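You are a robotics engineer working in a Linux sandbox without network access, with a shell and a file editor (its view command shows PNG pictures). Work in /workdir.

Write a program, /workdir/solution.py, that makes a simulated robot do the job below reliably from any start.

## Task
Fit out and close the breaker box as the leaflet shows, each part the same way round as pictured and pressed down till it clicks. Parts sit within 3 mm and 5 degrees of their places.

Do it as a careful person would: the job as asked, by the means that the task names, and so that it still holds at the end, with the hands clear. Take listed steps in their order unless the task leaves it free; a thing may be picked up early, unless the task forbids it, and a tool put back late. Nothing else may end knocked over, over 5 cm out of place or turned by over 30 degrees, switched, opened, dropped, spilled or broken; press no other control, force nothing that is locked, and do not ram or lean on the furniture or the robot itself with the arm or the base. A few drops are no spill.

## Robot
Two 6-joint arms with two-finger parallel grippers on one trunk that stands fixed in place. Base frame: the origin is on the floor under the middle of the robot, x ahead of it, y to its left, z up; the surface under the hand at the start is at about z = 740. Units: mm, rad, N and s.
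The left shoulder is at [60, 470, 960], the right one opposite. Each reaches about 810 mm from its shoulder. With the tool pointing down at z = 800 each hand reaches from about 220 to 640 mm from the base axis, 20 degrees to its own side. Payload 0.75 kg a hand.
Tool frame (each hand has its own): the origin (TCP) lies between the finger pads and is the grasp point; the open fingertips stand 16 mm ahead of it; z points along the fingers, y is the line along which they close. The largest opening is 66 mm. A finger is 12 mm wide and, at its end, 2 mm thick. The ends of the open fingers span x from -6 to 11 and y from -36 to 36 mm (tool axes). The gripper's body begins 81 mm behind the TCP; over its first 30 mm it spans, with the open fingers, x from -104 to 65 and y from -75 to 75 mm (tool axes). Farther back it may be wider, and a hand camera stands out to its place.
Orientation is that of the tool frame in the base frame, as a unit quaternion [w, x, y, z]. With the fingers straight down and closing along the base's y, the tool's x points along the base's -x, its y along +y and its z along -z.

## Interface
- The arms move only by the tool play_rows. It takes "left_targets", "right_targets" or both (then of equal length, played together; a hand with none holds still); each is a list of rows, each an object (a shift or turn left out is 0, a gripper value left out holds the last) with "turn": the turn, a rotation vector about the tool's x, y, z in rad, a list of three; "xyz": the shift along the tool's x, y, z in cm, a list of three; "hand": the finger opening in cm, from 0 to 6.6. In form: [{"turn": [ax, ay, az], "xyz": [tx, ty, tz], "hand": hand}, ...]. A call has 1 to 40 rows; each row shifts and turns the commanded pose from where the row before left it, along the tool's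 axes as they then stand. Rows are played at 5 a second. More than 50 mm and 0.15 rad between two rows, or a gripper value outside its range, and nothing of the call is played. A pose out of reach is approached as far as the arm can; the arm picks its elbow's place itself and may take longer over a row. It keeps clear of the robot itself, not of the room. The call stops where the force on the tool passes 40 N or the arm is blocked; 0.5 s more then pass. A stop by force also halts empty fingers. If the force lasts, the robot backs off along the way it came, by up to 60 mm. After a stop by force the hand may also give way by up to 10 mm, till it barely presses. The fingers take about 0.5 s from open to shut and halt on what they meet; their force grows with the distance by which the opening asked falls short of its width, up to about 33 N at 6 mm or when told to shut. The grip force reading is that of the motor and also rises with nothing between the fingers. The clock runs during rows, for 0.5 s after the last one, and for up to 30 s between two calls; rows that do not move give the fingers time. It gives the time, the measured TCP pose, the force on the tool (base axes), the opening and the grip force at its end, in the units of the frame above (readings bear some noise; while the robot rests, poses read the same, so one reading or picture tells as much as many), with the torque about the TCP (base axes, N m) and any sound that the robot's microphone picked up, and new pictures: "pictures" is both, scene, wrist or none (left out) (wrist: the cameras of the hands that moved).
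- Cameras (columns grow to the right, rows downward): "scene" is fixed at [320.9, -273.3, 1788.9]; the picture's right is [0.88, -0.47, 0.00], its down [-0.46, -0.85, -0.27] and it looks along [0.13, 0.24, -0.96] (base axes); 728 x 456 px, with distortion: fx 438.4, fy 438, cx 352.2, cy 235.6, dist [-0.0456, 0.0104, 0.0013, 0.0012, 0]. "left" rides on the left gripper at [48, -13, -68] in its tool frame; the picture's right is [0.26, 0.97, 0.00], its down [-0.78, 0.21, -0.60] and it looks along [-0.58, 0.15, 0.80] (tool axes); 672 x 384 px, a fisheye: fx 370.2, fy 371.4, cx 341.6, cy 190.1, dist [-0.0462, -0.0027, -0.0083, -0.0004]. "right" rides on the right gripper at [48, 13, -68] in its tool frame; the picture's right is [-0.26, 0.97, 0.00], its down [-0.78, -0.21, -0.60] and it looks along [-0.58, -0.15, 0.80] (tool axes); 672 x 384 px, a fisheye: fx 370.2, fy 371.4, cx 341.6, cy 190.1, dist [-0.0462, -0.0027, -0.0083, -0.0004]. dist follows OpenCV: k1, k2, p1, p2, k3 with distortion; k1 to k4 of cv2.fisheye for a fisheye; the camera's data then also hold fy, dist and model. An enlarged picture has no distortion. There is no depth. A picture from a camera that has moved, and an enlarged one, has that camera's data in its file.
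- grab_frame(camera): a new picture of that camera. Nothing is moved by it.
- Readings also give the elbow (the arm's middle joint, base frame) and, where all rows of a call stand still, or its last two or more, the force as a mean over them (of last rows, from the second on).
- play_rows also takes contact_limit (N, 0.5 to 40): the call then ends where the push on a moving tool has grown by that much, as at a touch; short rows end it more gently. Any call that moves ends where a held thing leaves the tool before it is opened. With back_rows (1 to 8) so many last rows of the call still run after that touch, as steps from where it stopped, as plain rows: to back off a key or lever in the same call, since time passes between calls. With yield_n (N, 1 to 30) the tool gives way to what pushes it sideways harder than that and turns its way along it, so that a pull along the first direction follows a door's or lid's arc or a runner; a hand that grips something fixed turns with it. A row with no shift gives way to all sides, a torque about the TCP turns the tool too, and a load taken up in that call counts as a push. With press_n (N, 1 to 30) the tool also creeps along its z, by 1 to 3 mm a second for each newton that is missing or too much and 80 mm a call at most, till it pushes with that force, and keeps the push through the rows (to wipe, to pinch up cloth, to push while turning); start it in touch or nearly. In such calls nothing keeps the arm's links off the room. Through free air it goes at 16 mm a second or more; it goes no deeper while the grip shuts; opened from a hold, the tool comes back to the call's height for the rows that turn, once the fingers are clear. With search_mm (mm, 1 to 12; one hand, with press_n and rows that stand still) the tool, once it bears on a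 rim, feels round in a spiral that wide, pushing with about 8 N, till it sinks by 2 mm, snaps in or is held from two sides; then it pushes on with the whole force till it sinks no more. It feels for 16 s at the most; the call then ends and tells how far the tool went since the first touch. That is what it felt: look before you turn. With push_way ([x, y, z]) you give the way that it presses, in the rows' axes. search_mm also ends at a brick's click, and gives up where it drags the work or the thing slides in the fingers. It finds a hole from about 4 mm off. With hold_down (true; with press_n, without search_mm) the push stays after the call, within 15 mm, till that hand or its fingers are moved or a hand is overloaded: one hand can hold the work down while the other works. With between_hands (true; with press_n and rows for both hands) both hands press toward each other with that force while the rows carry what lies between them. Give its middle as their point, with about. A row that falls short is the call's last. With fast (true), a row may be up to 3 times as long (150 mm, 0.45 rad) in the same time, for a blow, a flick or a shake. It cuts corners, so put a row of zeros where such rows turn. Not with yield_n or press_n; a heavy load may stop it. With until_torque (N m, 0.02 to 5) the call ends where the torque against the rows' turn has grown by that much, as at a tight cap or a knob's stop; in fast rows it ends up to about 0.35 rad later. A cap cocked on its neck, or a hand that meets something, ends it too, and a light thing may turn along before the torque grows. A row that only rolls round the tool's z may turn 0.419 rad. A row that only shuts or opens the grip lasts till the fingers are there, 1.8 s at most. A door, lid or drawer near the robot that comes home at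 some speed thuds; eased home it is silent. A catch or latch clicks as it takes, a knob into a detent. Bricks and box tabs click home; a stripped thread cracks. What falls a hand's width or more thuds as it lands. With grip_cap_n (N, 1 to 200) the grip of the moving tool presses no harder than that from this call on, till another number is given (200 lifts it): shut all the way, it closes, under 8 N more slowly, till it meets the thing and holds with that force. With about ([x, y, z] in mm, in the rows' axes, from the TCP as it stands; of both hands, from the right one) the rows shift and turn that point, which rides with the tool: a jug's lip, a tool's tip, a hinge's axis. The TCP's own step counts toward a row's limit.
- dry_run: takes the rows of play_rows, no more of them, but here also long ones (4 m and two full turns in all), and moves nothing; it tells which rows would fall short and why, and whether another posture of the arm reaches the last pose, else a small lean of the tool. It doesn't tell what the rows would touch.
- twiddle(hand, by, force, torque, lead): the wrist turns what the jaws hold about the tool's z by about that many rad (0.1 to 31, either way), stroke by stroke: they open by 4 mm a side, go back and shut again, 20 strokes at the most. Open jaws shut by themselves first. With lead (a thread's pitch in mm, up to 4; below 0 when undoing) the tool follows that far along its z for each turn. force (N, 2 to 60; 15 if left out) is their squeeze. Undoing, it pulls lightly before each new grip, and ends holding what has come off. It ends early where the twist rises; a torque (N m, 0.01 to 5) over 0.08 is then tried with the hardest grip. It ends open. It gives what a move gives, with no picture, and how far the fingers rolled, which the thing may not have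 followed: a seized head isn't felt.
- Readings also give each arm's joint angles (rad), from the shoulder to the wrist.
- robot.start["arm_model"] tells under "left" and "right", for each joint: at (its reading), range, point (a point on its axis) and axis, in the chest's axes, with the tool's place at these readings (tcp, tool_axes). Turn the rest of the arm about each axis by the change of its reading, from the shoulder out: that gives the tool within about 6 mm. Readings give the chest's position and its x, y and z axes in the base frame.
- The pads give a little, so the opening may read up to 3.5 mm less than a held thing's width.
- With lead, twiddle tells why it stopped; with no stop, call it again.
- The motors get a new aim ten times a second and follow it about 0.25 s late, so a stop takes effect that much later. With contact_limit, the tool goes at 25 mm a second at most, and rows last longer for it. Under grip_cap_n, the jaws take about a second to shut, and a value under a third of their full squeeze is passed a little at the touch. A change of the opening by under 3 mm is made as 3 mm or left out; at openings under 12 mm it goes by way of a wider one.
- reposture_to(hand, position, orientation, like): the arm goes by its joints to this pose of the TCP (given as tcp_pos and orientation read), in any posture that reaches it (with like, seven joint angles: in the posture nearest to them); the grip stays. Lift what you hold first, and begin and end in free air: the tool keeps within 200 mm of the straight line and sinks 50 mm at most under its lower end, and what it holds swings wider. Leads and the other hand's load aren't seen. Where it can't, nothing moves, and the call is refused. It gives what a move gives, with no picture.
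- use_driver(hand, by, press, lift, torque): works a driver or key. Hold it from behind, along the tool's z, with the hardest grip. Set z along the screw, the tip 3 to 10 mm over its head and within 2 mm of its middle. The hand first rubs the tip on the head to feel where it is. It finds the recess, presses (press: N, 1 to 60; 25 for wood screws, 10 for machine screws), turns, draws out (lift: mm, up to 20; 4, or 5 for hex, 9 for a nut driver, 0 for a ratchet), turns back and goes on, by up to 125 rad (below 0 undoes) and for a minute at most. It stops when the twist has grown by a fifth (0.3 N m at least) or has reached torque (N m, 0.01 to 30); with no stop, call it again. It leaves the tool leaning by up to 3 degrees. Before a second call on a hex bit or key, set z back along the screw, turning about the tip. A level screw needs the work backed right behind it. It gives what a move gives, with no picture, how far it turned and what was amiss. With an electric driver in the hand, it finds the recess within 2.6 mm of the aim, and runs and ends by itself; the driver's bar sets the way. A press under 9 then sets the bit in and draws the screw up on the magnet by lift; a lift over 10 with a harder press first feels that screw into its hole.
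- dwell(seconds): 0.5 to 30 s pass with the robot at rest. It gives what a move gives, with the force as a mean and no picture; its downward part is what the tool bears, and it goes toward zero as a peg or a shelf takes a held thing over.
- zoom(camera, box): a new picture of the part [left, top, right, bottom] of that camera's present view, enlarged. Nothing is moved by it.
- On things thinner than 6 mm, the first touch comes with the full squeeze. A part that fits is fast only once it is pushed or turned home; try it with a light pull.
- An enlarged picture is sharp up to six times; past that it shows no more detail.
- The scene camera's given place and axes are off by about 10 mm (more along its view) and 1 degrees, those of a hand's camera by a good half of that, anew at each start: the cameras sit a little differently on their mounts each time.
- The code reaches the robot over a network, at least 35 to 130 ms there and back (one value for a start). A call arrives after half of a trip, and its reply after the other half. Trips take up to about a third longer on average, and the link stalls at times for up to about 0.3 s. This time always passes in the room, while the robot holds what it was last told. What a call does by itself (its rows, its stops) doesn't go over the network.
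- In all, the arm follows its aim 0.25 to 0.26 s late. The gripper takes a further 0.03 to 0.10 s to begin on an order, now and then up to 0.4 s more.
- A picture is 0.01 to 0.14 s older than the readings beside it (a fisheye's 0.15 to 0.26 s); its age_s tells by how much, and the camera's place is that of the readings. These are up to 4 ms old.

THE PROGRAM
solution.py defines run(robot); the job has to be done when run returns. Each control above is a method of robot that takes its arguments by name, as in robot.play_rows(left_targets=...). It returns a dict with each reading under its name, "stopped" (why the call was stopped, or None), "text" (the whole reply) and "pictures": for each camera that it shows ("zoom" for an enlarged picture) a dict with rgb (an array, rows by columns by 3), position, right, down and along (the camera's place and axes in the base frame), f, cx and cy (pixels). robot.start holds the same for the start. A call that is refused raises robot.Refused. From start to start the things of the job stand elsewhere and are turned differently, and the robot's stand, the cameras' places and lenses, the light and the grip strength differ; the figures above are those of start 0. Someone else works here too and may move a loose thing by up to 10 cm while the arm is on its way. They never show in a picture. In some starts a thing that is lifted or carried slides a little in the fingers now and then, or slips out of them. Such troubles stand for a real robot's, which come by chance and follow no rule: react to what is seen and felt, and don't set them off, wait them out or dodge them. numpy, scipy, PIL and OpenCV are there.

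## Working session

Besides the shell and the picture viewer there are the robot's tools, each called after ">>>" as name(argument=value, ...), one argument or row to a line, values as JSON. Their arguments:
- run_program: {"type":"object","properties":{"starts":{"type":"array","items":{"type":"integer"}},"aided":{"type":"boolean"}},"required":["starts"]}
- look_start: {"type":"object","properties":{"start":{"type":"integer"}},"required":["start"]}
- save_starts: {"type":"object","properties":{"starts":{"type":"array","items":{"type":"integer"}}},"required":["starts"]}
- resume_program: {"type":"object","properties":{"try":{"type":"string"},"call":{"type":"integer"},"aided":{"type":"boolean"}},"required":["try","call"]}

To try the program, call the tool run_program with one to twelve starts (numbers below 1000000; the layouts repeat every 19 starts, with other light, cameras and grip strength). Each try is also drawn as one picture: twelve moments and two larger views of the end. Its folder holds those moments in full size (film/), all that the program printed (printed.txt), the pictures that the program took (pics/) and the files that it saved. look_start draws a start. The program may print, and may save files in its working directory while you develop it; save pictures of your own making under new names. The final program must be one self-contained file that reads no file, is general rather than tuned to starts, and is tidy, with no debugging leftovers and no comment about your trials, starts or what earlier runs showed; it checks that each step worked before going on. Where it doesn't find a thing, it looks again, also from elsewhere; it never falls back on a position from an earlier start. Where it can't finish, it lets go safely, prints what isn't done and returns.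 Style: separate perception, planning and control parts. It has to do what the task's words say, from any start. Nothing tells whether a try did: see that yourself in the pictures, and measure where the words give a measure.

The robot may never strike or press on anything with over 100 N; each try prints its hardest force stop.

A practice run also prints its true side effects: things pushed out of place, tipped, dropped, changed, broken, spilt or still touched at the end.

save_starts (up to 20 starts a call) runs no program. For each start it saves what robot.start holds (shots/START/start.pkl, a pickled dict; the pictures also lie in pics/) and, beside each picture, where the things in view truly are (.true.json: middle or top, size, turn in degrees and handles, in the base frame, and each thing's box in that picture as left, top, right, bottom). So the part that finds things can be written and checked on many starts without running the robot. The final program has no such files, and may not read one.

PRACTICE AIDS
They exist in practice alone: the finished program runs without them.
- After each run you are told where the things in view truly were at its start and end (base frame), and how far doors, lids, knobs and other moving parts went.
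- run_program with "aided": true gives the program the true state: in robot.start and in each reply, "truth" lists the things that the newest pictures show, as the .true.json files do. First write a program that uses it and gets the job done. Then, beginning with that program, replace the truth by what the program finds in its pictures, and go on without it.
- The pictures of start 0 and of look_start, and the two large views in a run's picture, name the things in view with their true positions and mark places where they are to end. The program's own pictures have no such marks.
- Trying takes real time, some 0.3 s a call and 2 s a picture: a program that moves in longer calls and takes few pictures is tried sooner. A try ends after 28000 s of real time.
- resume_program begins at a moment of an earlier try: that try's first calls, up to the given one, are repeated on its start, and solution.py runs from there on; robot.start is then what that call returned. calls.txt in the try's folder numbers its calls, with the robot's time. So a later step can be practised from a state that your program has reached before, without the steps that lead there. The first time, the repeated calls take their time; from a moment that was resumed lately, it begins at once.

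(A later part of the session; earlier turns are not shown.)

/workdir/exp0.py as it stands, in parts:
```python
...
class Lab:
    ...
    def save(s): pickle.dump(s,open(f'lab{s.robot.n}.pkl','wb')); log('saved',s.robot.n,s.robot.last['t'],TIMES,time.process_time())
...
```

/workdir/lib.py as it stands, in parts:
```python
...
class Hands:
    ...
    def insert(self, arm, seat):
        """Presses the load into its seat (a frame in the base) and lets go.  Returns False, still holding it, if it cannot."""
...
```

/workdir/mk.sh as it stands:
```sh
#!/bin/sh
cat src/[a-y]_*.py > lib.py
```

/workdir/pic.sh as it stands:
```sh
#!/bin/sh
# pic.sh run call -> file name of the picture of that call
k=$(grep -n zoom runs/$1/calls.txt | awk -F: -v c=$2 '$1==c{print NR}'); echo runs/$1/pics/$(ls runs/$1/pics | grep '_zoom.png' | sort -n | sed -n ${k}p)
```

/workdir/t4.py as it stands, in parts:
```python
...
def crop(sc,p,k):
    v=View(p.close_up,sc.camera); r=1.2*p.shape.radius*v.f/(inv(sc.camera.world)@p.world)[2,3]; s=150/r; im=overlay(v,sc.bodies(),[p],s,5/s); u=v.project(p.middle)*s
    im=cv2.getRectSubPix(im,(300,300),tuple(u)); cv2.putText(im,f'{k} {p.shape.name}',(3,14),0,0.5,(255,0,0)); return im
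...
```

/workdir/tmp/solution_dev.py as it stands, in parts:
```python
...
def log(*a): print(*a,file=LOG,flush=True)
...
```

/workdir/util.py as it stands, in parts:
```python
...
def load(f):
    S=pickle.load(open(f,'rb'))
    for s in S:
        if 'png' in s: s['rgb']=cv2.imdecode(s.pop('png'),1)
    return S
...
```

View /workdir/tmp/m.png

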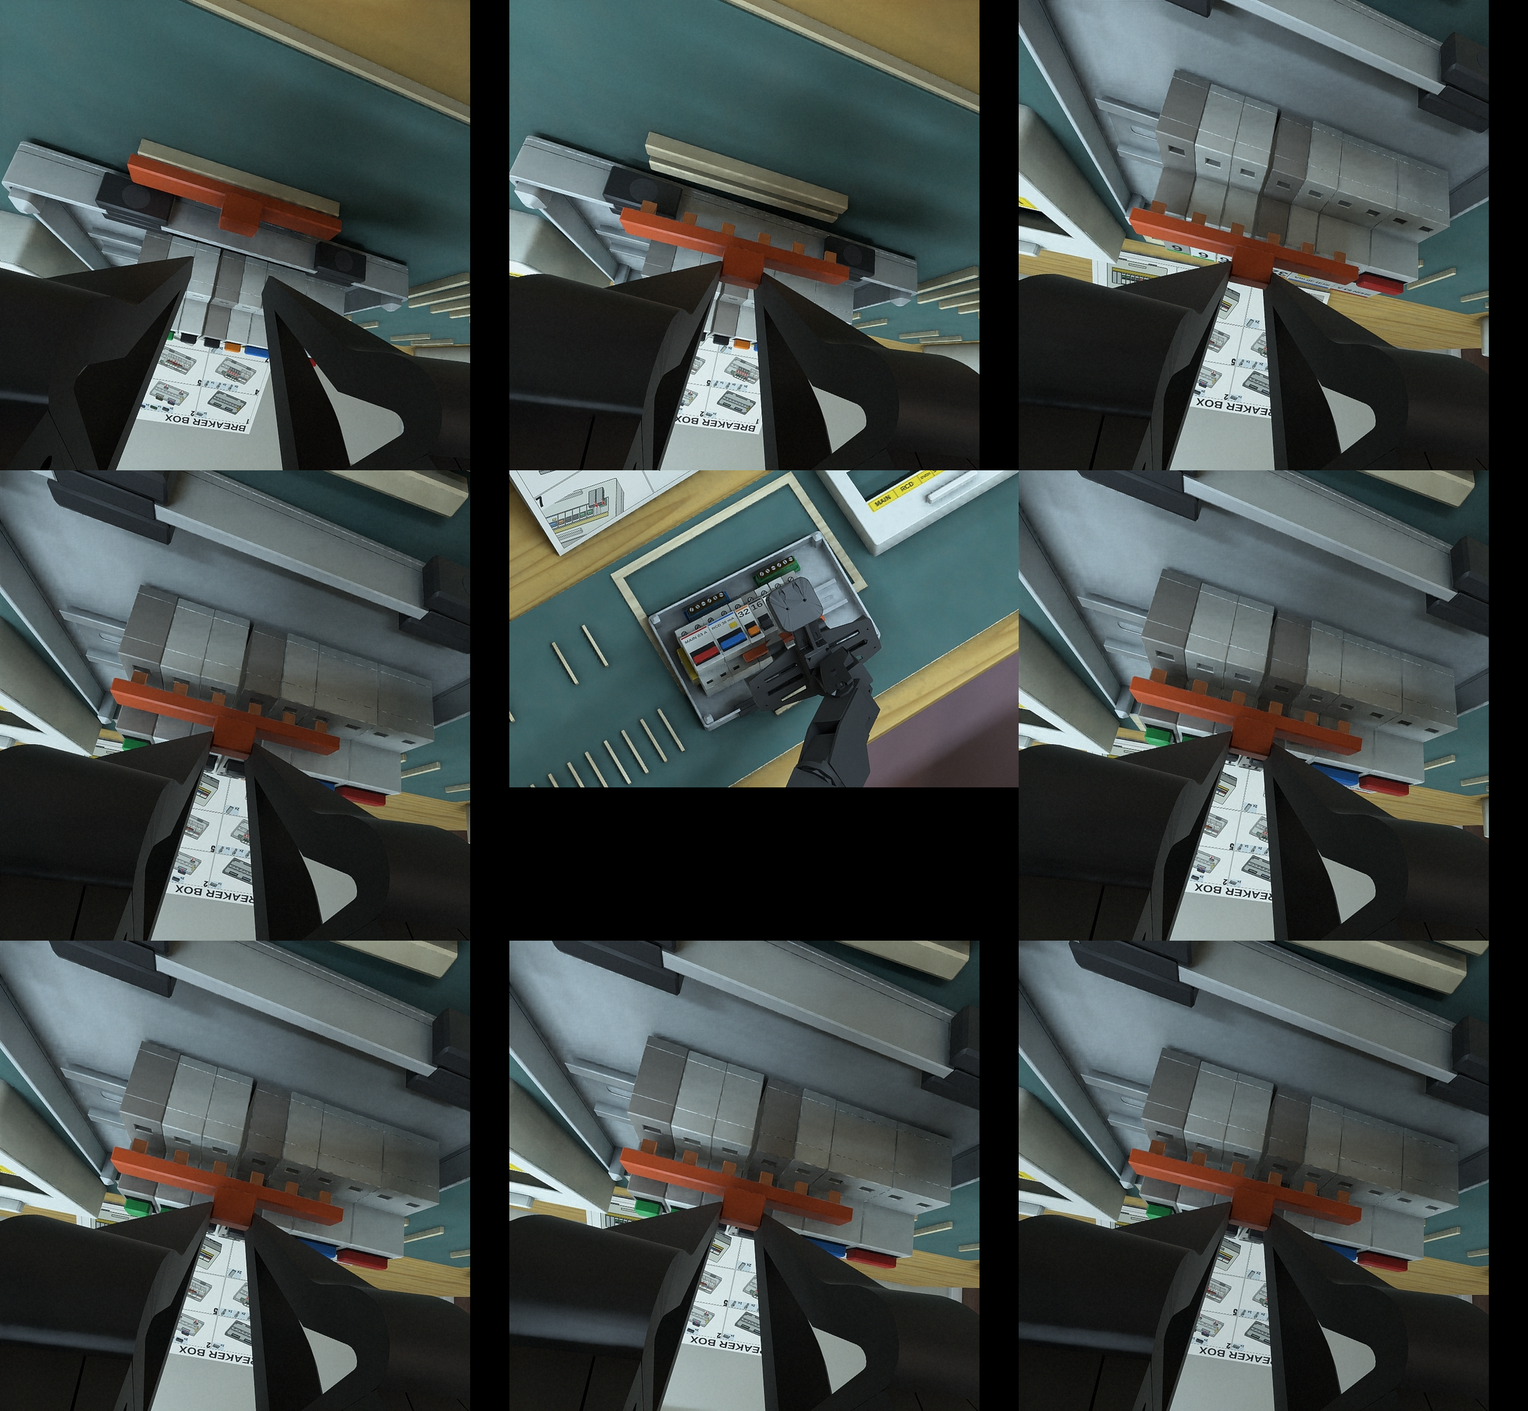

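```bash
cd /workdir && python3 - <<'E'
from PIL import Image
import subprocess
ims=[]
for c in (989,1011):
    f=subprocess.check_output(['./pic.sh','046_start191',str(c)]).decode().strip()
    ims.append(Image.open(f).crop((140,80,640,420)).resize((1500,1020),Image.LANCZOS))
o=Image.new('RGB',(1500,2040)); o.paste(ims[0],(0,0)); o.paste(ims[1],(0,1020)); o.resize((1125,1530)).save('tmp/m.png')
E
grep -n "def module_solids" -A32 src/b_models.py; grep -n "def busbar_solids" -A12 src/b_models.py; grep -n "def base_solids" -A32 src/b_models.py; cat tmp/ins.py
```

```text
76:def module_solids(width, colour):
77-    w = width / 2 - 0.1
78-    return [box(41, w, (6, 38), WHITE), box(22.5, w, (38, 64), WHITE),
79-            box((-41, -18), w, (0, 6), WHITE), box((18, 41), w, (0, 6), WHITE),
80-            box((-17.2, 0.7), w - 2.1, (64, 64.1), DARK), box((-15.4, -7.5), w - 2.8, (64, 70.5), colour)]
81-
82-
83-def bar_solids(colour):
84-    return [box(5.85, 25.85, (0, 21.8), colour), box(4, 24, (21.8, 30), BRASS)]
85-
86-
87-def entry_solids():
88-    boss = [(x, 6.6 * np.cos(a), 9 + 6.6 * np.sin(a)) for x in (-6.9, 6.9) for a in np.arange(12) * 30 * DEG]
89-    return ([box((s * 2.2, s * 6.8), 16.8, (0.2, 17.8), DARK) for s in (-1, 1)]
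90-            + [box(2.2, 13, (0.2, 17.8), DARK), Solid(boss, GREY)])
91-
92-
93-def busbar_solids():
94-    return ([box((-3.9, 6.4), 52.9, (8, 14.9), ORANGE), box((-6.35, 2.35), 8.85, (14.9, 28.8), ORANGE)]
95-            + [box((0, 2), (y - 3, y + 3), (0, 8), ORANGE) for y in range(-45, 46, 18)])
96-
97-
98-def cover_solids():
99-    solids = frame_of(0, 0, (23, 99.1), (72, 114), (42, 45), WHITE)
100-    for s in (-1, 1):
101-        solids += [box((s * 72, s * 78), 115, (42, 45), WHITE), box(73, (s * 114, s * 120), (42, 45), WHITE),
102-                   box((s * 75, s * 78), 115, (0, 42), WHITE), box(73, (s * 117, s * 120), (0, 42), WHITE),
103-                   box((s * 59.7, s * 67.3), 34.7, (45, 60), WHITE)]
104-        solids += [box((t * 68, t * 78), (s * 110, s * 120), (0, 45), WHITE, corner=4.9) for t in (-1, 1)]
105-    return solids + [box((-39.5, -26.5), 99.6, (45, 45.1), YELLOW)]
106-
107-
108-def plate_solids():
93:def busbar_solids():
94-    return ([box((-3.9, 6.4), 52.9, (8, 14.9), ORANGE), box((-6.35, 2.35), 8.85, (14.9, 28.8), ORANGE)]
95-            + [box((0, 2), (y - 3, y + 3), (0, 8), ORANGE) for y in range(-45, 46, 18)])
96-
97-
98-def cover_solids():
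99-    solids = frame_of(0, 0, (23, 99.1), (72, 114), (42, 45), WHITE)
100-    for s in (-1, 1):
101-        solids += [box((s * 72, s * 78), 115, (42, 45), WHITE), box(73, (s * 114, s * 120), (42, 45), WHITE),
102-                   box((s * 75, s * 78), 115, (0, 42), WHITE), box(73, (s * 117, s * 120), (0, 42), WHITE),
103-                   box((s * 59.7, s * 67.3), 34.7, (45, 60), WHITE)]
104-        solids += [box((t * 68, t * 78), (s * 110, s * 120), (0, 45), WHITE, corner=4.9) for t in (-1, 1)]
105-    return solids + [box((-39.5, -26.5), 99.6, (45, 45.1), YELLOW)]
60:def base_solids():
61-    solids = [box(78, 120, (0, 3), WHITE, corner=5), box((75, 78), 116, (3, 24), WHITE),
62-              box((-78, -75), 116, (3, 6), WHITE), box((-78, -75), 46.5, (6, 24), WHITE),
63-              box(20.8, (99.5, 107.1), (3, 37.8), YELLOW),
64-              box(13.5, (-108, 99.3), (3, 4), WHITE)]
65-    for s in (-1, 1):
66-        solids += [box(74, (s * 117, s * 120), (3, 24), WHITE),
67-                   box((-78, -75), (s * 73.5, s * 116), (6, 24), WHITE),
68-                   box((s * 12.5, s * 17.5), (-108, 99.3), (10, 11), WHITE),
69-                   box((s * 12.5, s * 13.5), (-108, 99.3), (4, 10), WHITE)]
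70-        solids += [Solid([(t * 70 + a * w, s * 112 + b * w, z) for a in (-1, 1) for b in (-1, 1)
71-                          for w, z in ((4.5, 3), (4.5, 28), (1.5, 34))], WHITE) for t in (-1, 1)]
72-        solids += frame_of(58, s * 48, (6.5, 26.5), (9.5, 29.5), (3, 11), BLUE if s > 0 else GREEN)
73-    return solids
74-
75-
76-def module_solids(width, colour):
77-    w = width / 2 - 0.1
78-    return [box(41, w, (6, 38), WHITE), box(22.5, w, (38, 64), WHITE),
79-            box((-41, -18), w, (0, 6), WHITE), box((18, 41), w, (0, 6), WHITE),
80-            box((-17.2, 0.7), w - 2.1, (64, 64.1), DARK), box((-15.4, -7.5), w - 2.8, (64, 70.5), colour)]
81-
82-
83-def bar_solids(colour):
84-    return [box(5.85, 25.85, (0, 21.8), colour), box(4, 24, (21.8, 30), BRASS)]
85-
86-
87-def entry_solids():
88-    boss = [(x, 6.6 * np.cos(a), 9 + 6.6 * np.sin(a)) for x in (-6.9, 6.9) for a in np.arange(12) * 30 * DEG]
89-    return ([box((s * 2.2, s * 6.8), 16.8, (0.2, 17.8), DARK) for s in (-1, 1)]
90-            + [box(2.2, 13, (0.2, 17.8), DARK), Solid(boss, GREY)])
91-
92-
import re,glob,sys,collections
import numpy as np
num=lambda s:[float(x) for x in re.findall(r'-?\d+\.?\d*',s)]
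rows=[]
for f in sorted(sum([glob.glob(f'runs/{r}_*/log.txt') for r in sys.argv[2:]],[])):
    name=None;cur=None
    for l in open(f):
        w=l.split()
        if '=====' in l: name=' '.join(w[6:]); cur=None
        elif 'put True' in l: cur=dict(f=f[5:-8],n=w[0],name=name,ev=[],reach=0); rows.append(cur)
        elif cur is None: continue
        elif 'SETBACK' in l: cur['ev'].append('SB'); cur=None
        elif w[1]=='travel':
            if not cur['reach']: cur['reach']=float(w[-1]); cur['arm']=w[2][0]
            else: cur['ev'].append('T')
        elif w[1]=='lined': cur['ev'].append('L')
        elif w[1]=='lower': cur['low']=num(l.split('[')[1])
        elif w[1]=='wiggle':
            m=num(l.split('[')[1])
            if w[2]=='0' and 'low' in cur: cur['ev'].append('(%.1f,%.1f,%.0f)'%tuple(cur.pop('low')))
            cur['ev'].append('w%.0f'%m[2])
        elif w[1]=='press':
            if 'low' in cur: cur['ev'].append('(%.1f,%.1f,%.0f)'%tuple(cur.pop('low')))
            if cur['ev'][-1] in('*','o*'): cur['ev'].append(w[2][:2]+'[%.1f,%.1f,%.1f]'%tuple(num(l.split('[')[1])))
            else: cur['ev'].append('p')
        elif 'heard' in l: cur['ev'].append('o'*('pop' in l)+'*'*('snap' in l))
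for r in rows:
    if re.search(sys.argv[1],r['name']) and r['reach']: print(r['f'].replace('_start','/'),r['n'],r['name'][:3],r['arm'],int(r['reach']),''.join(r['ev']))
```

View /workdir/tmp/m.png

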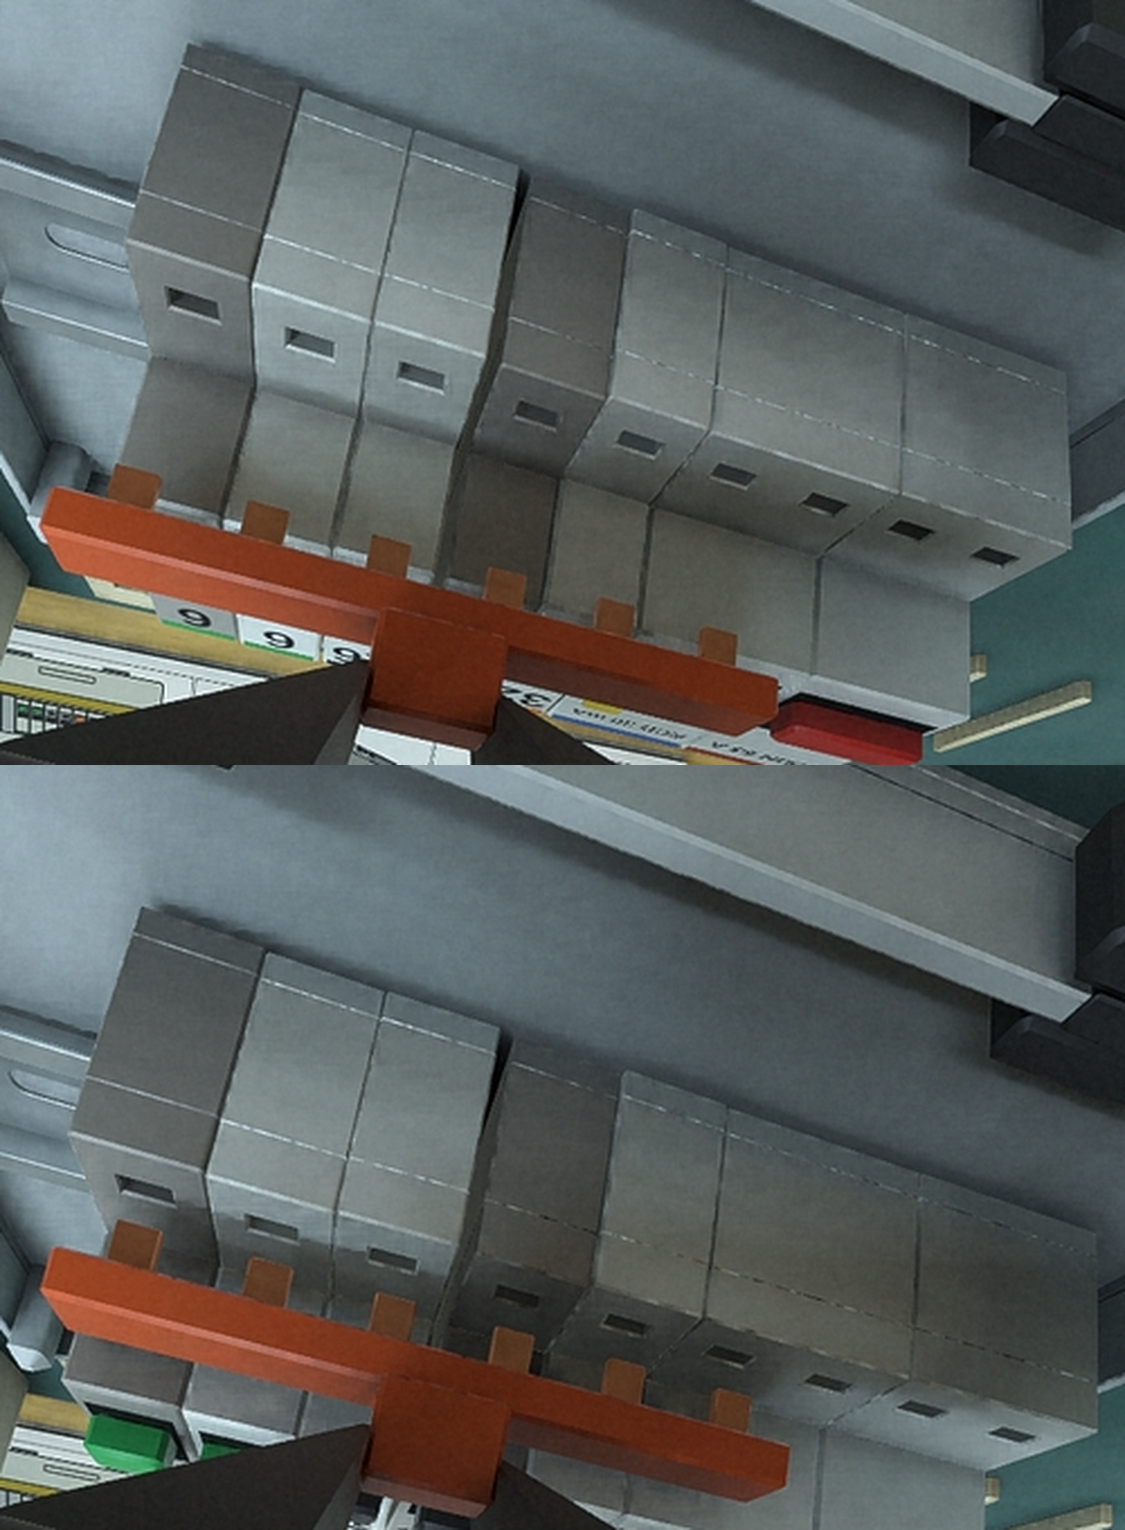

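```bash
cd /workdir && python3 tmp/ins.py "busbar" 028 029 042 043 044 045 | cut -c1-200; cat dev.py; cat mkdev.sh
```

```text
028/101 628 bus l 529 L(0.5,-0.2,2)w2pp*18[-0.2,0.1,1.1]
028/105 687 bus l 539 L(1.0,-0.8,3)w2p*14[0.1,-0.4,-0.1]
028/108 897 bus l 547 L(2.2,-2.0,10)w10w6w3(0.6,-1.2,5)ppp*22[-2.9,-0.3,0.9]
028/112 968 bus l 526 LL(1.2,0.6,1)p*14[0.1,0.6,-0.9]o*
028/114 1130 bus r 534 LL*(0.6,0.0,2)p
028/118 597 bus l 531 L(0.7,-0.4,1)p*14[-0.1,0.3,-0.8]oT*(1.7,-0.2,-2)p
028/120 630 bus l 547 L(1.2,-0.4,6)w2pppp*26[0.2,0.6,-0.7]
028/121 593 bus r 541 LL(0.4,0.1,3)w0pppo*22[-1.3,-0.4,-1.4]*26[-1.2,-0.5,-2.3]
028/126 1252 bus r 498 L(0.7,0.6,6)w1p*14[-0.4,-0.2,-0.6]
028/128 798 bus r 533 LL(0.1,0.7,2)p*14[-0.7,-0.3,-0.6]
028/97 717 bus r 555 LL*(0.7,0.1,0)p
029/115 1192 bus l 532 L(1.3,0.2,6)w2*10[-1.1,0.3,-0.5]
029/117 899 bus r 536 LL(0.7,0.8,6)w3p*14[-1.6,0.6,-0.6]
029/119 782 bus l 540 L(1.7,-2.9,8)w5(0.6,0.2,2)pp*18[-1.8,-0.1,-0.9]
029/122 1017 bus l 534 L(0.7,-1.4,2)w1ppo*18[-3.1,-0.8,-1.4]*22[-2.1,-0.3,-1.3]
029/123 1162 bus l 535 LL(1.1,-1.5,6)w1ppp*22[-0.2,-0.1,-0.7]
029/129 905 bus l 544 L(0.7,-1.2,2)w2pp*18[-0.9,-0.6,0.1]
029/130 1169 bus l 504 L(1.2,-1.0,3)w2ppo*18[1.3,-0.1,1.1]*22[1.1,0.0,0.9]
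029/132 1007 bus l 540 L(0.6,-0.5,2)p*14[-0.4,-0.5,-0.2]
029/133 1015 bus r 540 LL(0.5,0.1,1)pppo*22[0.1,-0.1,-1.2]*26[-0.5,-0.0,-2.0]
029/145 1065 bus r 512 L*(0.9,0.5,2)p
042/1060 683 bus l 540 L(0.9,-1.7,4)w4w4w4w4w4w4L(2.5,-0.8,6)w2pp*18[-2.1,0.9,-1.6]
042/1070 627 bus l 524 L(0.1,-0.2,1)ppp*22[0.8,-0.1,0.3]
042/1078 847 bus r 528 LL(1.3,-0.2,1)p*14[0.9,-0.3,0.0]
042/1097 867 bus r 552 L(-0.2,0.4,-0)p*14[-0.1,-0.3,-0.9]
042/1108 587 bus l 524 L(0.5,-0.1,2)pppp*26[0.6,0.4,0.3]
042/1144 737 bus l 524 L(0.6,-0.7,2)pp*18[-0.3,0.1,0.9]
042/1161 761 bus r 550 LL(1.2,0.5,6)w3ppp*22[0.6,-0.2,-0.5]
042/159 697 bus r 538 LL(0.3,0.3,0)p*14[-0.8,-0.2,-1.3]
043/162 859 bus l 538 L(1.5,0.3,1)p*14[-0.3,-0.3,-0.4]
043/163 931 bus l 535 L(1.8,-0.2,5)w2po*14[-1.9,0.1,-2.4]*18[-1.7,0.1,-2.6]
043/164 1369 bus r 512 L(1.0,1.3,7)w1*10[-0.3,-0.9,-0.4]
043/165 854 bus l 548 L(2.0,-0.3,3)w4w4w4w4w3*w3
043/166 795 bus r 552 LL(0.7,0.4,6)w3p*14[-0.9,-0.2,-0.8]
043/167 748 bus l 543 L(1.3,-0.7,1)p*14[-1.9,0.7,-2.4]
043/168 1050 bus l 499 L*(0.7,0.2,2)p
043/169 880 bus r 561 L(-0.4,0.9,1)p*14[-0.7,0.9,-0.1]
043/170 834 bus l 536 L(0.2,-0.8,1)pp*18[-2.7,-0.6,-2.3]
043/171 1059 bus r 537 LL(0.7,1.1,1)p*14[-0.3,0.7,-0.4]o*
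044/172 1188 bus l 545 L(1.0,-0.3,2)po*14[-3.3,-0.9,-2.7]*18[-3.4,-0.2,-3.8]
044/173 770 bus r 523 LL(0.4,0.0,1)p*14[0.5,-0.9,-0.1]
044/174 904 bus r 539 LL(0.7,1.0,6)w4w2*10[1.0,0.1,0.5]
044/175 638 bus l 536 LL(0.6,-0.9,2)w0pp*18[-0.1,-0.1,-0.5]
044/176 881 bus l 536 L*(-0.2,-0.7,2)po*
044/177 592 bus l 537 LL(0.5,-0.6,1)ppp*22[1.2,-0.1,-0.4]
044/178 607 bus r 533 L(-0.1,-0.6,2)pp*18[-1.0,-0.7,-0.7]
044/179 1116 bus r 568 L(-0.5,1.2,7)w7w2pp*18[-0.7,-0.8,0.4]
044/180 1131 bus r 544 L(0.4,0.5,1)pp*18[0.1,-0.5,0.3]
045/1027 1030 bus l 531 L(0.4,0.5,0)pp*18[-2.7,0.8,-3.7]
045/1044 955 bus l 545 L(0.1,-0.4,0)p*14[-2.4,-1.1,-0.3]
045/1106 645 bus l 531 LL*(0.4,-0.3,3)w1
045/1139 1009 bus l 531 L(1.0,-1.0,2)w2*10[0.5,-0.6,0.4]
045/159 969 bus r 529 LL(0.3,0.6,2)p*14[-0.0,-0.1,-0.2]
045/181 813 bus l 535 L(-0.3,-0.5,1)pppp*26[0.1,-0.6,1.0]
045/182 1065 bus l 530 L(1.9,-0.5,8)w2p*14[-0.6,0.4,1.2]
045/183 1131 bus r 512 L(0.7,0.2,2)ppp*22[-1.3,-0.8,-1.3]
# development harness: logs calls, keeps pictures
import pickle, time, os, sys, copyreg, traceback, resource
np.set_printoptions(precision=1,suppress=True,linewidth=200,legacy='1.25')
LOG=open('log.txt','w'); DEV={}; TIMES={}; T0=time.time()
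def log(*a): print(*a,file=LOG,flush=True)
class Spy:
    KNOWN=('tcp_pos','orientation','contact_force','mean force','moment','gripper_width','grasp_force','joint angles','elbow','chest','joints allow','stops so far')
    def __init__(s,robot): s.r=robot; s.start=robot.start; s.Refused=robot.Refused; s.n=0; s.truth=robot.start.get('truth'); s.last=robot.start; s.b=s.truth and ([np.array(t['centre'])-((0,0,0) if 'board' in t['name'] else (55,0,19)) for t in s.truth if 'breaker box' in t['name']]+[np.array(t['centre'])-(-65,280,35) for t in s.truth if 'orange' in t['name']]+[np.zeros(3)])[0]
    def __getstate__(s): return dict(n=s.n,truth=s.truth,b=s.b)
    def __setstate__(s,d): s.__dict__.update(d)
    def __getattr__(s,k):
        if k.startswith('_') or k=='r': raise AttributeError(k)
        def f(**kw):
            t=time.time(); r=getattr(s.r,k)(**kw); s.n+=1; TIMES[k]=TIMES.get(k,0)+np.array([1,time.time()-t])
            if r.get('truth'): s.truth=r['truth']
            if k not in('zoom','grab_frame'):
                s.last=r; odd=[l for l in r['text'].split('\n')[1:] if not any(w in l.split(':')[0] for w in s.KNOWN)]
                if odd or r['stopped']: log('   !!',s.n,odd,r['stopped'])
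            if os.path.exists('STOP') or os.path.exists('/workdir/STOP'): raise SystemError('stopped by hand')
            return r
        return f
def overlay(view,bodies,traced=None,spacing=5,flip=True):
    im=view.rgb.copy(); o=view.outline(bodies,traced or bodies,spacing)
    if len(o):
        for p in view.pixels(o.in_camera()): cv2.circle(im,(int(round(p[0]*16)),int(round(p[1]*16))),10,(255,0,255),-1,cv2.LINE_AA,4)
    return im[::-1,::-1] if flip else im
def shape_named(n): return [s for s in LARGEST_FIRST if s.name==n][0]
def picklable():
    import types; m=types.ModuleType(__name__); m.__dict__.update(globals()); sys.modules[__name__]=m; copyreg.pickle(Shape,lambda s:(shape_named,(s.name,)))
def fmt(a):
    R=DEV['robot']
    if isinstance(a,(float,np.floating)): return f'{a:.2f}'
    if isinstance(a,Part):
        s=f'<{a.shape.name[:7]} {a.middle.round(0)} t{np.arccos(np.clip(a.world[2,2],-1,1))/DEG:.0f}'; T=[t for t in R.truth or [] if a.shape.name.split()[0] in t['name']]
        if T:
            t=min(T,key=lambda t:np.linalg.norm(t['centre']-R.b-a.middle)); s+=f"/{t['tilt']:.0f} err {a.middle-t['centre']+R.b}"
            if t['tilt']<20: s+=' dy%.0f'%((np.arctan2(a.world[1,0],a.world[0,0])/DEG-t['yaw'])%180-90)
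        return s+'>'
    if isinstance(a,View):
        sc=DEV['job'].scene; cv2.imwrite(f'v{R.n:04d}.jpg',overlay(a,sc.bodies())[...,::-1])
        pickle.dump(dict(cam=a.camera.world,tint=a.camera.tint,parts=[(p.shape.name,p.world,p.parent is not None) for p in sc.parts],arms=[(m.tool,m.opening,m.camera is a.camera) for m in sc.arms]),open(f's{R.n:04d}.pkl','wb')); return f'v{R.n}'
    if isinstance(a,Job):
        pickle.dump(a,open(f'job{R.n}.pkl','wb')); return f"t={R.last['t']:.0f} real={time.time()-T0:.0f} cpu={time.process_time():.0f} mem={resource.getrusage(0).ru_maxrss//1024}"
    if isinstance(a,tuple): return ' '.join(map(fmt,a))
    return str(a)
def trace(*a):
    if not str(a[0]).startswith('lead'): log(DEV['robot'].n,*map(fmt,a))
RESUME=None
JL=open('joints.txt','w'); real_send=Arm.send
def send(s,aims,opening=None,still=0):
    q0,a0=s.q,s.aim
    try: real_send(s,aims,opening,still)
    finally: print(s.robot.n,s.side,sys._getframe(2).f_code.co_name,len(aims),still,int(s.load is not None),*['%.4f'%v for v in np.r_[q0,a0,s.aim,s.q,s.force]],file=JL,flush=True)
Arm.send=send
real_run=run; real_init=Job.__init__
def init(s,robot): DEV['job']=s; real_init(s,robot)
Job.__init__=init
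def run(robot):
    picklable()
    try:
        if RESUME:
            job=DEV['job']=pickle.load(open('/workdir/runs/'+RESUME,'rb')); R=DEV['robot']=job.robot; R.r=robot; R.last=R.start=robot.start; R.Refused=robot.Refused
            job.work(); job.tidy_up()
        else:
            R=DEV['robot']=Spy(robot); real_run(R)
    except Exception: log(traceback.format_exc()); print('CRASH')
    log('END',TIMES)
#!/bin/sh
./mk.sh; (echo "import os; os.environ['OPENBLAS_NUM_THREADS']='1'"; cat lib.py dev.py; echo "cv2.setNumThreads(1)"; [ -n "$1" ] && echo "RESUME='$1'") > solution.py; python3 -m pyflakes solution.py 2>/dev/null | head; python3 -c "import ast;ast.parse(open('solution.py').read())"
```

```bash
cd /workdir && sed -n 1,222p src/f_scene.py
```

```text
# ======================================================================================
# Perception: the whole scene
# ======================================================================================

class Scene:
    """What lies where, as far as the cameras have shown it."""

    AREA = np.array([[-230, -540], [310, 500]])       # what the scene camera is asked to show
    WORKSPACE = np.array([[-230, -540], [310, 452]])  # beyond this the hands keep high, whatever it shows

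    def __init__(self, robot):
        self.robot, self.lens = robot, robot.start['pictures']['scene']
        self.board = Frame(pose(), None, board_solids())
        self.base = Part(BASE, NEST)
        self.parts, self.arms, self.phantoms = [self.base], [], []
        self.camera = Camera(shifted(camera_pose(self.lens), [-520, 0, -748]), Frame(pose()))
        self.fixtures = Relief([self.board]).heights

    @property
    def robot_pose(self):
        return self.camera.world @ inv(camera_pose(self.lens))

    def loose(self, shape=None):
        return [p for p in self.parts if p.parent is None and (p.shape is shape if shape else p is not self.base)]

    def fitted(self):
        return [p for p in self.parts if p.parent is self.base]

    def part_in(self, place):
        return next((p for p in self.fitted() if np.linalg.norm(p.local[:3, 3] - place) < 5), None)

    def bodies(self, without=None):
        things = [p for p in self.parts if without not in p.chain()]
        return [self.board] + things + [f for arm in self.arms for f in arm.fingers + arm.links]

    def relief(self, without=None):
        hands = {arm.hand for arm in self.arms} | {without}
        return Relief([p for p in self.parts if hands.isdisjoint(p.chain())], self.fixtures)

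    def zoom(self, low, high):
        """A picture from the scene camera of a block of space; None if that lies outside its view."""
        lens, size = self.lens, np.array(self.lens['rgb'].shape[1::-1])
        points = apply(inv(self.camera.world), list(itertools.product(*zip(low, high))))
        matrix = np.array([[lens['f'], 0, lens['cx']], [0, lens.get('fy', lens['f']), lens['cy']], [0, 0, 1]])
        pixels = cv2.projectPoints(points, 0 * X, 0 * X, matrix, np.array(lens.get('dist', np.zeros(5))))[0][:, 0]
        first, last = np.clip([pixels.min(0), pixels.max(0)], 0, size)
        if (last - first).min() < 8:
            return None
        extent = np.maximum(last - first, size / 6)
        first = np.clip((first + last - extent) / 2, 0, size - extent)
        return self.robot.zoom(camera='scene', box=[int(v) for v in (*first, *(first + extent))])['pictures']['zoom']

    def find_board(self):
        """Works out the scene camera's pose over the board."""
        origin, bodies = self.camera.parent, self.bodies()
        view = View(self.zoom((-260, -480, 0), (260, 480, 0)), self.camera)
        align(view, bodies, origin, spread((60, 60, 15), (1, 1, 2)))
        align(view, bodies, origin, spread(15, 1), 4)
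        views = [View(self.zoom((-170, y - 150, 0), (170, y + 150, 0)), self.camera) for y in (-280, 0, 280)]
        refine(views, bodies, bodies, {origin: (origin.local, spread(15, 1.5))}, (12, 8, 8, 5, 3, 2, 2))
        return agreement(views, bodies, [self.board])[0]

    def find_base(self):
        """Looks from above whether the base has slid, and where to."""
        base, bodies, rng = self.base, self.bodies(), np.random.default_rng(0)
        view = View(self.zoom(base.middle - (130, 170, 0), base.middle + (130, 170, 0)), self.camera)
        traced, before = [base] + self.fitted(), base.local
        results = [(0.2, before)]
        top = next((p for p in traced if p.shape is COVER), base)
        evidence, seeds = Evidence(view, self.bodies(base)), before[None]
        for size in (1, 0.4, 0.15, 0.06):
            steps = rng.normal(size=(1000, 3)) * (30, 30, 8 * DEG) * size
            poses = np.repeat(seeds, 1000 // len(seeds), 0) @ pose(steps * (X + Y), Rotation.from_rotvec(steps * Z).as_matrix())
            seeds = poses[np.argsort(-evidence.score(top.shape, poses @ inv(before) @ top.world, 1.5))[:10]]
        for base.local, tilt in ((before, 0.2), (seeds[0], 1)):
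            leeway = base.leeway((4, 4, 1.5 * tilt), (tilt, tilt, 2))
            refine([view], bodies, traced, {base: (base.local, leeway)}, (12, 8, 8, 5, 3, 2))
            results.append((agreement([view], bodies, traced)[0] / (1 + tilt / 10), base.local))
        base.local = max(results, key=lambda r: r[0])[1]
        trace('  base?', *[r[0] for r in results[1:]], (base.local - before)[:3, 3], base, view)
        shift, turn = apart(before, base.local)
        if shift < 1.8 and turn < 1.2 * DEG:
            base.local = before

    def mosaic(self):
        """The table from the scene camera as if that looked straight down, a millimetre to a pixel."""
        (x0, y0), (x1, y1) = self.AREA
        x, y, height = self.camera.world[:3, 3]
        camera = Camera(pose([x, y, height], np.array([Y, X, -Z]).T))
        camera.tint = self.camera.tint
        rgb = np.zeros((x1 - x0, y1 - y0, 3), np.uint8)
        for rows, columns in itertools.product(np.array_split(np.arange(x0, x1), 2), np.array_split(np.arange(y0, y1), 4)):
            tile = self.zoom((rows[0], columns[0], 0), (rows[-1], columns[-1], 0))
            if tile is not None:
                points = apply(inv(self.camera.world), rows[:, None, None] * X + columns[:, None] * Y)
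                pixels = tile['f'] * points[..., :2] / points[..., 2:] + (tile['cx'], tile['cy'])
                rgb[np.ix_(rows - x0, columns - y0)] = sample(tile['rgb'], pixels)
        return View({'rgb': rgb, 'f': height, 'cx': y - y0, 'cy': x - x0}, camera)

    def missing(self, shape):
        return sum(s is shape for s, _ in LEAFLET) + (shape is BASE) - sum(p.shape is shape for p in self.parts)

    def discover(self, view):
        """Looks in a view for the parts that are not accounted for."""
        for shape in 2 * LARGEST_FIRST:
            for material in dict.fromkeys((shape.mark, shape.material)):
                if self.missing(shape):
                    self.parts += self.look_for(shape, material, view, self.missing(shape))

    def discover_best(self, views):
        """The same in several views.  A shadow may pass for a part, so only the best finds count."""
        known, finds = len(self.parts), []
        for view in views:
            self.discover(view)
            trace('  search', view, *[(p, p.fit) for p in self.parts[known:]])
            finds += self.parts[known:]
            del self.parts[known:]
        for part in sorted(finds, key=lambda p: -p.fit):
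            if self.missing(part.shape) and not part.rivals(self.parts[known:]):
                self.parts.append(part)

    def look_for(self, shape, material, view, count):
        heights, evidence, finds = self.relief().without_ridges(), Evidence(view, self.bodies(), 2), []
        ambiguous = any(self.missing(other) for other in LARGEST_FIRST if other is not shape and other.radius == shape.radius)
        guesses = [guess_poses(shape, material, evidence, heights, pixel)
                   for pixel in evidence.leads(shape, material, count + 3)] + guess_stands(shape, evidence)
        for score, seeds in sorted(guesses, key=lambda guess: -guess[0]):
            trace('lead', shape.name, seeds[0][:3, 3].round(), score)
            if score < 0.4 or sum(p.fit > 0.12 + 0.2 * score for p in finds) >= count:
                break
            part = Part(shape, seeds[0])
            part.close_up = self.zoom(part.middle - shape.radius, part.middle + shape.radius * (X + Y))
            views = [View(part.close_up, self.camera)] if part.close_up else []
            views += [view] if view.camera.parent or not views else []
            fit, mark = locate(part, views, self.bodies(), heights, seeds)
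            fit *= near_board(part.middle) * (mark > 0.3 or not ambiguous)
            fit *= 0.5 if apply(part.world, shape.corners)[:, 2].min() > 30 and abs(part.middle[1]) > 130 else 1
            misled = sum(np.linalg.norm(part.middle - at) < 20 for at in self.phantoms)
            part.local, part.fit = max(part.local @ shape.twins, key=lambda placed: placed[2, 2]), fit / 2 ** misled
            if fit > 0.17 and misled < 2 and all(part.fit > p.fit for p in part.rivals(finds)):
                finds = [p for p in finds if p not in part.rivals(finds)] + [part]
        return sorted(finds, key=lambda p: -p.fit)[:count]

    def strays(self, view):
        """The lying parts that a view does not show where they were."""
        bodies = self.bodies()
        evidence, result = Evidence(view, bodies, 2), []
        for part in self.loose():
            cells = cv2.erode(np.uint8(evidence.owners == bodies.index(part)), disc(0.8)) > 0
            cells &= cv2.dilate(np.uint8(evidence.materials == OTHER), disc(6)) == 0
            wrong = (evidence.explained[cells] < 0.15).sum() / (cells.sum() + 6)
            trace('    stray?', part.shape.name, cells.sum(), wrong) if wrong > 0.2 else 0
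            if wrong > (0.25 if part.shape is COVER else 0.45):
                result.append(part)
        return result

    def overview(self):
        return View(self.zoom((-200, -440, 0), (220, 420, 0)), self.camera)

    def confirm(self, part):
        """Fits a lying part to a new close-up.  Returns whether it may be there: one that is hidden may."""
        part.close_up = self.zoom(part.middle - part.shape.radius, part.middle + part.shape.radius * (X + Y))
        if part.close_up:
            view = View(part.close_up, self.camera)
            if Evidence(view, self.bodies(part)).support(part)[0] > 0.45:
                return self.relocate(part, [view])
        part.close_up = None
        return True

    def dismiss(self, part):
        """Forgets a part that is not there, or no longer, and notes the place so as not to be misled again."""
        self.parts.remove(part)
        self.phantoms.append(part.middle)

    def relocate(self, part, views):
        before, others = part.local, self.bodies(part)
        fit = locate(part, views, others, self.relief(part).without_ridges(), np.array([before] * 5))[0]
        found = fit > 0.13 and agreement(views[:1], others + [part], [part], 4)[0] > 0.2
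        part.local = part.shape.nearest(part.local, before) if found else before
        return found

    def survey(self, doubtful=()):
        """Finds the parts that are missing or have moved; the doubtful ones get a close look."""
        view = self.mosaic()
        for part in [p for p in self.loose() if p in doubtful] + [p for p in self.strays(view) if p not in doubtful]:
            if not self.confirm(part):
                self.parts.remove(part)
        self.discover(view)
        self.map_surroundings(view)
        trace('survey', view, *self.loose())
        return view  # DEV

    def map_surroundings(self, view):
        """Marks as tall whatever stands beside the board, all beyond the workspace, and the robot's stand."""
        evidence, places = Evidence(view, self.bodies(), 2), Relief.places()
        foreign = evidence.explained < 0.2
        foreign &= np.maximum(view.likeness(YELLOW, evidence.grid), view.likeness(PINE, evidence.grid)) <= view.likeness(
            WHITE, evidence.grid) + 0.1
        x, y = np.moveaxis(view.on_plane(evidence.grid, 0)[..., :2], -1, 0)
        foreign &= (x > -190) & ((x > 175) | (abs(y) > 425))
        _, labels, stats, _ = cv2.connectedComponentsWithStats(cv2.morphologyEx(np.uint8(foreign), cv2.MORPH_OPEN, disc(2)))
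        foreign = np.uint8((labels > 0) & (stats[labels, cv2.CC_STAT_AREA] > 400))
        foreign = sample(cv2.morphologyEx(foreign, cv2.MORPH_CLOSE, disc(10)), (places - self.AREA[0])[..., ::-1] / 2) > 0
        x = places[..., 0]
        foreign |= (x > -200) & ((places < self.WORKSPACE[0]) | (places > self.WORKSPACE[1])).any(-1)
        heights = np.where(foreign, 80 + 1.8 * np.maximum(x - 200, 0), -8)
        stand = apply(self.robot_pose, [210, 0, 845])
        heights[x < stand[0]] = stand[2]
        self.fixtures = Relief([self.board], np.float32(heights)).heights


def find_fingers(arm, view):
    """Tells the arm's model how its camera sits on its mount, if the outlines of both fingers can be fitted."""
    model, results = arm.model, []
    offsets = sorted(itertools.product((0, -1, 1), (0, -1, 1), range(-3, 4)), key=np.linalg.norm)
    for start in [model.mount] + list(model.nominal[1] @ pose(np.multiply(offsets, (7, 7, 9)))):
        arm.camera.local = start
        information = refine([view], arm.fingers, arm.fingers, {arm.camera: (start, spread((7, 7, 12), 0.7))},
                             (40, 30, 20, 12, 8, 5, 3, 2) if results else (5, 3, 2, 2))
        results.append((min(agreement([view], arm.fingers, [f])[0] for f in arm.fingers), arm.camera.local, information))
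```

```bash
cd /workdir && cat tmp/views.py; cat > tmp/pitch.py <<'E'
import sys,glob,re,pickle
sys.path.insert(0,'/workdir')
import numpy as np
np.set_printoptions(precision=1,suppress=True,linewidth=200)
class Any:
    def __init__(s,*a,**k): pass
    def __setstate__(s,d): s.__dict__.update(d) if isinstance(d,dict) else None
class U(pickle.Unpickler):
    def find_class(s,m,n):
        if m.startswith(('numpy','builtins','copyreg','collections','scipy')): return super().find_class(m,n)
        return Any
for f in sorted(sum([glob.glob(f'runs/{r}_*/log.txt') for r in sys.argv[1:]],[])):
    for l in open(f):
        if '=====' in l and ('busbar' in l):
            try: j=U(open(f[:-7]+'job%s.pkl'%l.split()[0],'rb')).load()
            except Exception as e: print(f,e); continue
            T=sorted([t for t in j.robot.truth or [] if 'lever' in t['name']],key=lambda t:-t['centre'][1])
            if len(T)<7: print(f,len(T)); continue
            c=np.array([t['centre'] for t in T]); yaw=np.array([t['yaw'] for t in T])
            print(f[5:-8].ljust(14),'dy',c[0,1]-c[:,1]-np.array([0,36,63,81,99,117,135]),'dx',c[:,0]-c[0,0],'yaw',yaw+90)
E
python3 tmp/pitch.py 043 044 045 042
```

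```text
from lib import *
import pickle,json,glob,os,re
from PIL import Image
np.set_printoptions(precision=2,suppress=True,linewidth=170)
def pics(run):
    calls=[i+1 for i,l in enumerate(open(f'runs/{run}/calls.txt')) if 'zoom' in l]
    fs=sorted(glob.glob(f'runs/{run}/pics/*_zoom.png'),key=lambda f:int(os.path.basename(f).split('_')[0]))
    return dict(zip(calls,fs))
def picture(f):
    j=json.load(open(f[:-3]+'json')); j['rgb']=np.array(Image.open(f).convert('RGB')); return j
SH={s.name:s for s in LARGEST_FIRST}
def restore(run,n,P=None):
    d=pickle.load(open(f'runs/{run}/s{n:04d}.pkl','rb')); P=P or pics(run)
    cam=Camera(d['cam']); cam.tint=d['tint']; v=View(picture(P[n]),cam)
    parts=[Part(SH[a],b) for a,b,c in d['parts']]
    bodies=[Frame(pose(),None,board_solids())]+parts+[Frame(t@pose(Y*s*o/2),None,finger_solids(s)) for t,o,_ in d['arms'] for s in(-1,1)]
    return v,bodies,parts,d
import lib,sys,time
class U(pickle.Unpickler):
    def find_class(s,m,n):
        if n=='Spy' or 'Refused' in n: return type('Spy',(Exception,) if n!='Spy' else (),{})
        if n=='shape_named': return SH.get
        if m.startswith('<') or m in('solution','__main__'): return getattr(lib,n)
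        return super().find_class(m,n)
def job(run,n): return U(open(f'runs/{run}/job{n}.pkl','rb')).load()
042_start1060  dy [0. 0. 0. 0. 0. 0. 0.] dx [0. 0. 0. 0. 0. 0. 0.] yaw [ 0.  0.  0.  0. -1.  0.  0.]
042_start1070  dy [0. 0. 0. 0. 0. 0. 0.] dx [0. 0. 1. 1. 1. 1. 1.] yaw [0. 0. 0. 0. 0. 0. 0.]
042_start1078  dy [0. 0. 0. 0. 0. 0. 0.] dx [ 0.  0.  0.  0.  0. -1. -1.] yaw [0. 0. 0. 0. 0. 0. 0.]
042_start1097  dy [0. 0. 0. 0. 0. 0. 0.] dx [0. 0. 0. 0. 0. 0. 0.] yaw [ 0. -1. -1. -1.  0. -1. -1.]
042_start1108  dy [0. 0. 0. 0. 0. 0. 0.] dx [0. 0. 0. 0. 0. 0. 0.] yaw [0. 0. 0. 0. 0. 0. 0.]
042_start1144  dy [0. 0. 0. 0. 0. 0. 0.] dx [0. 0. 0. 0. 0. 0. 0.] yaw [0. 0. 0. 0. 0. 1. 0.]
042_start1161  dy [0. 0. 0. 0. 0. 0. 0.] dx [0. 0. 0. 0. 0. 0. 0.] yaw [ 0.  0. -1. -1.  0.  0.  0.]
042_start159   dy [0. 0. 0. 0. 0. 0. 0.] dx [ 0.  0.  0.  0. -1. -1. -1.] yaw [ 1.  0.  0.  0.  0. -1. -1.]
043_start162   dy [0. 0. 1. 0. 0. 0. 0.] dx [ 0.  0. -1. -1. -1. -1. -1.] yaw [ 0.  0. -1. -1. -1. -1. -1.]
043_start163   dy [0. 0. 0. 0. 0. 0. 0.] dx [0. 0. 0. 0. 0. 0. 0.] yaw [ 0.  0. -1. -1. -2. -1. -1.]
043_start164   dy [0. 0. 0. 0. 0. 0. 0.] dx [ 0. -1. -1. -1. -2. -2. -2.] yaw [-1. -1. -1. -1. -1. -1. -1.]
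043_start165   dy [0. 0. 0. 0. 0. 0. 0.] dx [0. 0. 0. 0. 0. 0. 0.] yaw [ 0.  0.  0.  0. -1.  0.  0.]
043_start166   dy [0. 0. 0. 0. 0. 0. 0.] dx [0. 0. 0. 0. 0. 0. 0.] yaw [0. 0. 0. 0. 0. 0. 0.]
043_start167   dy [0. 0. 0. 0. 0. 0. 0.] dx [ 0. -1. -1. -1. -1. -1. -1.] yaw [-1. -1. -1. -1. -1. -1.  0.]
043_start168   dy [0. 0. 0. 0. 0. 0. 0.] dx [ 0.  0.  0.  0.  0.  0. -1.] yaw [ 0.  0. -1. -1. -1. -1. -1.]
043_start169   dy [0. 0. 0. 0. 0. 0. 0.] dx [0. 1. 2. 2. 2. 3. 3.] yaw [1. 1. 1. 1. 1. 1. 1.]
043_start170   dy [ 0.  0. -1. -1. -1. -1. -1.] dx [ 0. -1. -2. -3. -3. -3. -4.] yaw [-2. -2. -2. -2. -1. -1. -1.]
043_start171   dy [ 0. -1.  0.  0.  0.  0.  0.] dx [0. 0. 0. 0. 0. 0. 0.] yaw [-1. -1.  0.  0. -1. -1.  0.]
044_start172   dy [0. 0. 0. 0. 0. 0. 0.] dx [0. 0. 0. 0. 0. 0. 0.] yaw [ 0.  0.  0.  0.  0. -1. -2.]
044_start173   dy [0. 0. 0. 0. 0. 0. 0.] dx [0. 0. 0. 0. 0. 0. 0.] yaw [ 0.  0.  0.  0.  0. -1.  0.]
044_start174   dy [0. 0. 0. 0. 0. 0. 0.] dx [0. 0. 0. 0. 0. 0. 0.] yaw [0. 0. 0. 0. 0. 1. 0.]
044_start175   dy [0. 0. 0. 0. 0. 0. 0.] dx [0. 0. 0. 0. 0. 0. 0.] yaw [ 0.  0.  0.  0. -1. -1. -1.]
044_start176   dy [0. 0. 0. 0. 0. 0. 0.] dx [ 0.  0. -1. -1. -1. -1. -1.] yaw [ 0.  0. -1. -1. -1. -1. -2.]
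044_start177   dy [0. 0. 0. 0. 0. 0. 0.] dx [0. 0. 0. 0. 0. 0. 0.] yaw [0. 0. 0. 0. 0. 0. 0.]
044_start178   dy [0. 1. 1. 1. 1. 1. 1.] dx [0. 0. 0. 0. 0. 0. 0.] yaw [-1.  0.  0.  0.  0.  0.  0.]
044_start179   dy [0. 0. 0. 0. 0. 0. 0.] dx [ 0. -1. -1. -1. -1. -1. -1.] yaw [ 0.  0.  0.  0.  0. -1.  0.]
044_start180   dy [0. 0. 0. 0. 0. 0. 0.] dx [ 0.  0.  0. -1.  0. -1. -1.] yaw [ 0. -1.  0. -1. -1. -1. -1.]
045_start1027  dy [0. 0. 0. 0. 0. 0. 0.] dx [ 0. -1. -1. -1. -1. -1. -1.] yaw [ 0.  0.  0.  0.  0.  0. -1.]
045_start1044  dy [0. 0. 0. 0. 0. 0. 0.] dx [ 0.  0.  0.  0.  0.  0. -1.] yaw [0. 0. 0. 0. 0. 0. 0.]
045_start1106  dy [0. 0. 0. 0. 0. 0. 0.] dx [0. 0. 0. 0. 0. 0. 0.] yaw [0. 0. 0. 0. 0. 1. 0.]
045_start1139  dy [ 0. -1.  0.  0.  0.  0.  0.] dx [ 0. -1. -1. -1. -1. -1. -2.] yaw [ 0.  0.  0.  0. -1. -1. -1.]
045_start159   dy [0. 0. 0. 0. 0. 0. 0.] dx [0. 0. 0. 0. 0. 0. 0.] yaw [0. 0. 0. 0. 0. 0. 0.]
045_start181   dy [0. 0. 1. 0. 0. 0. 0.] dx [ 0.  0. -1.  0. -1. -1. -1.] yaw [ 0.  0. -1.  0. -1. -1. -1.]
045_start182   dy [0. 0. 0. 0. 0. 0. 0.] dx [ 0.  0. -1. -1. -2. -2. -3.] yaw [-1. -1. -2. -2. -2. -2. -1.]
045_start183   dy [0. 0. 0. 0. 0. 0. 0.] dx [ 0. -1. -1. -1. -1. -1. -1.] yaw [-1.  0. -1. -1. -2. -1. -1.]
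```

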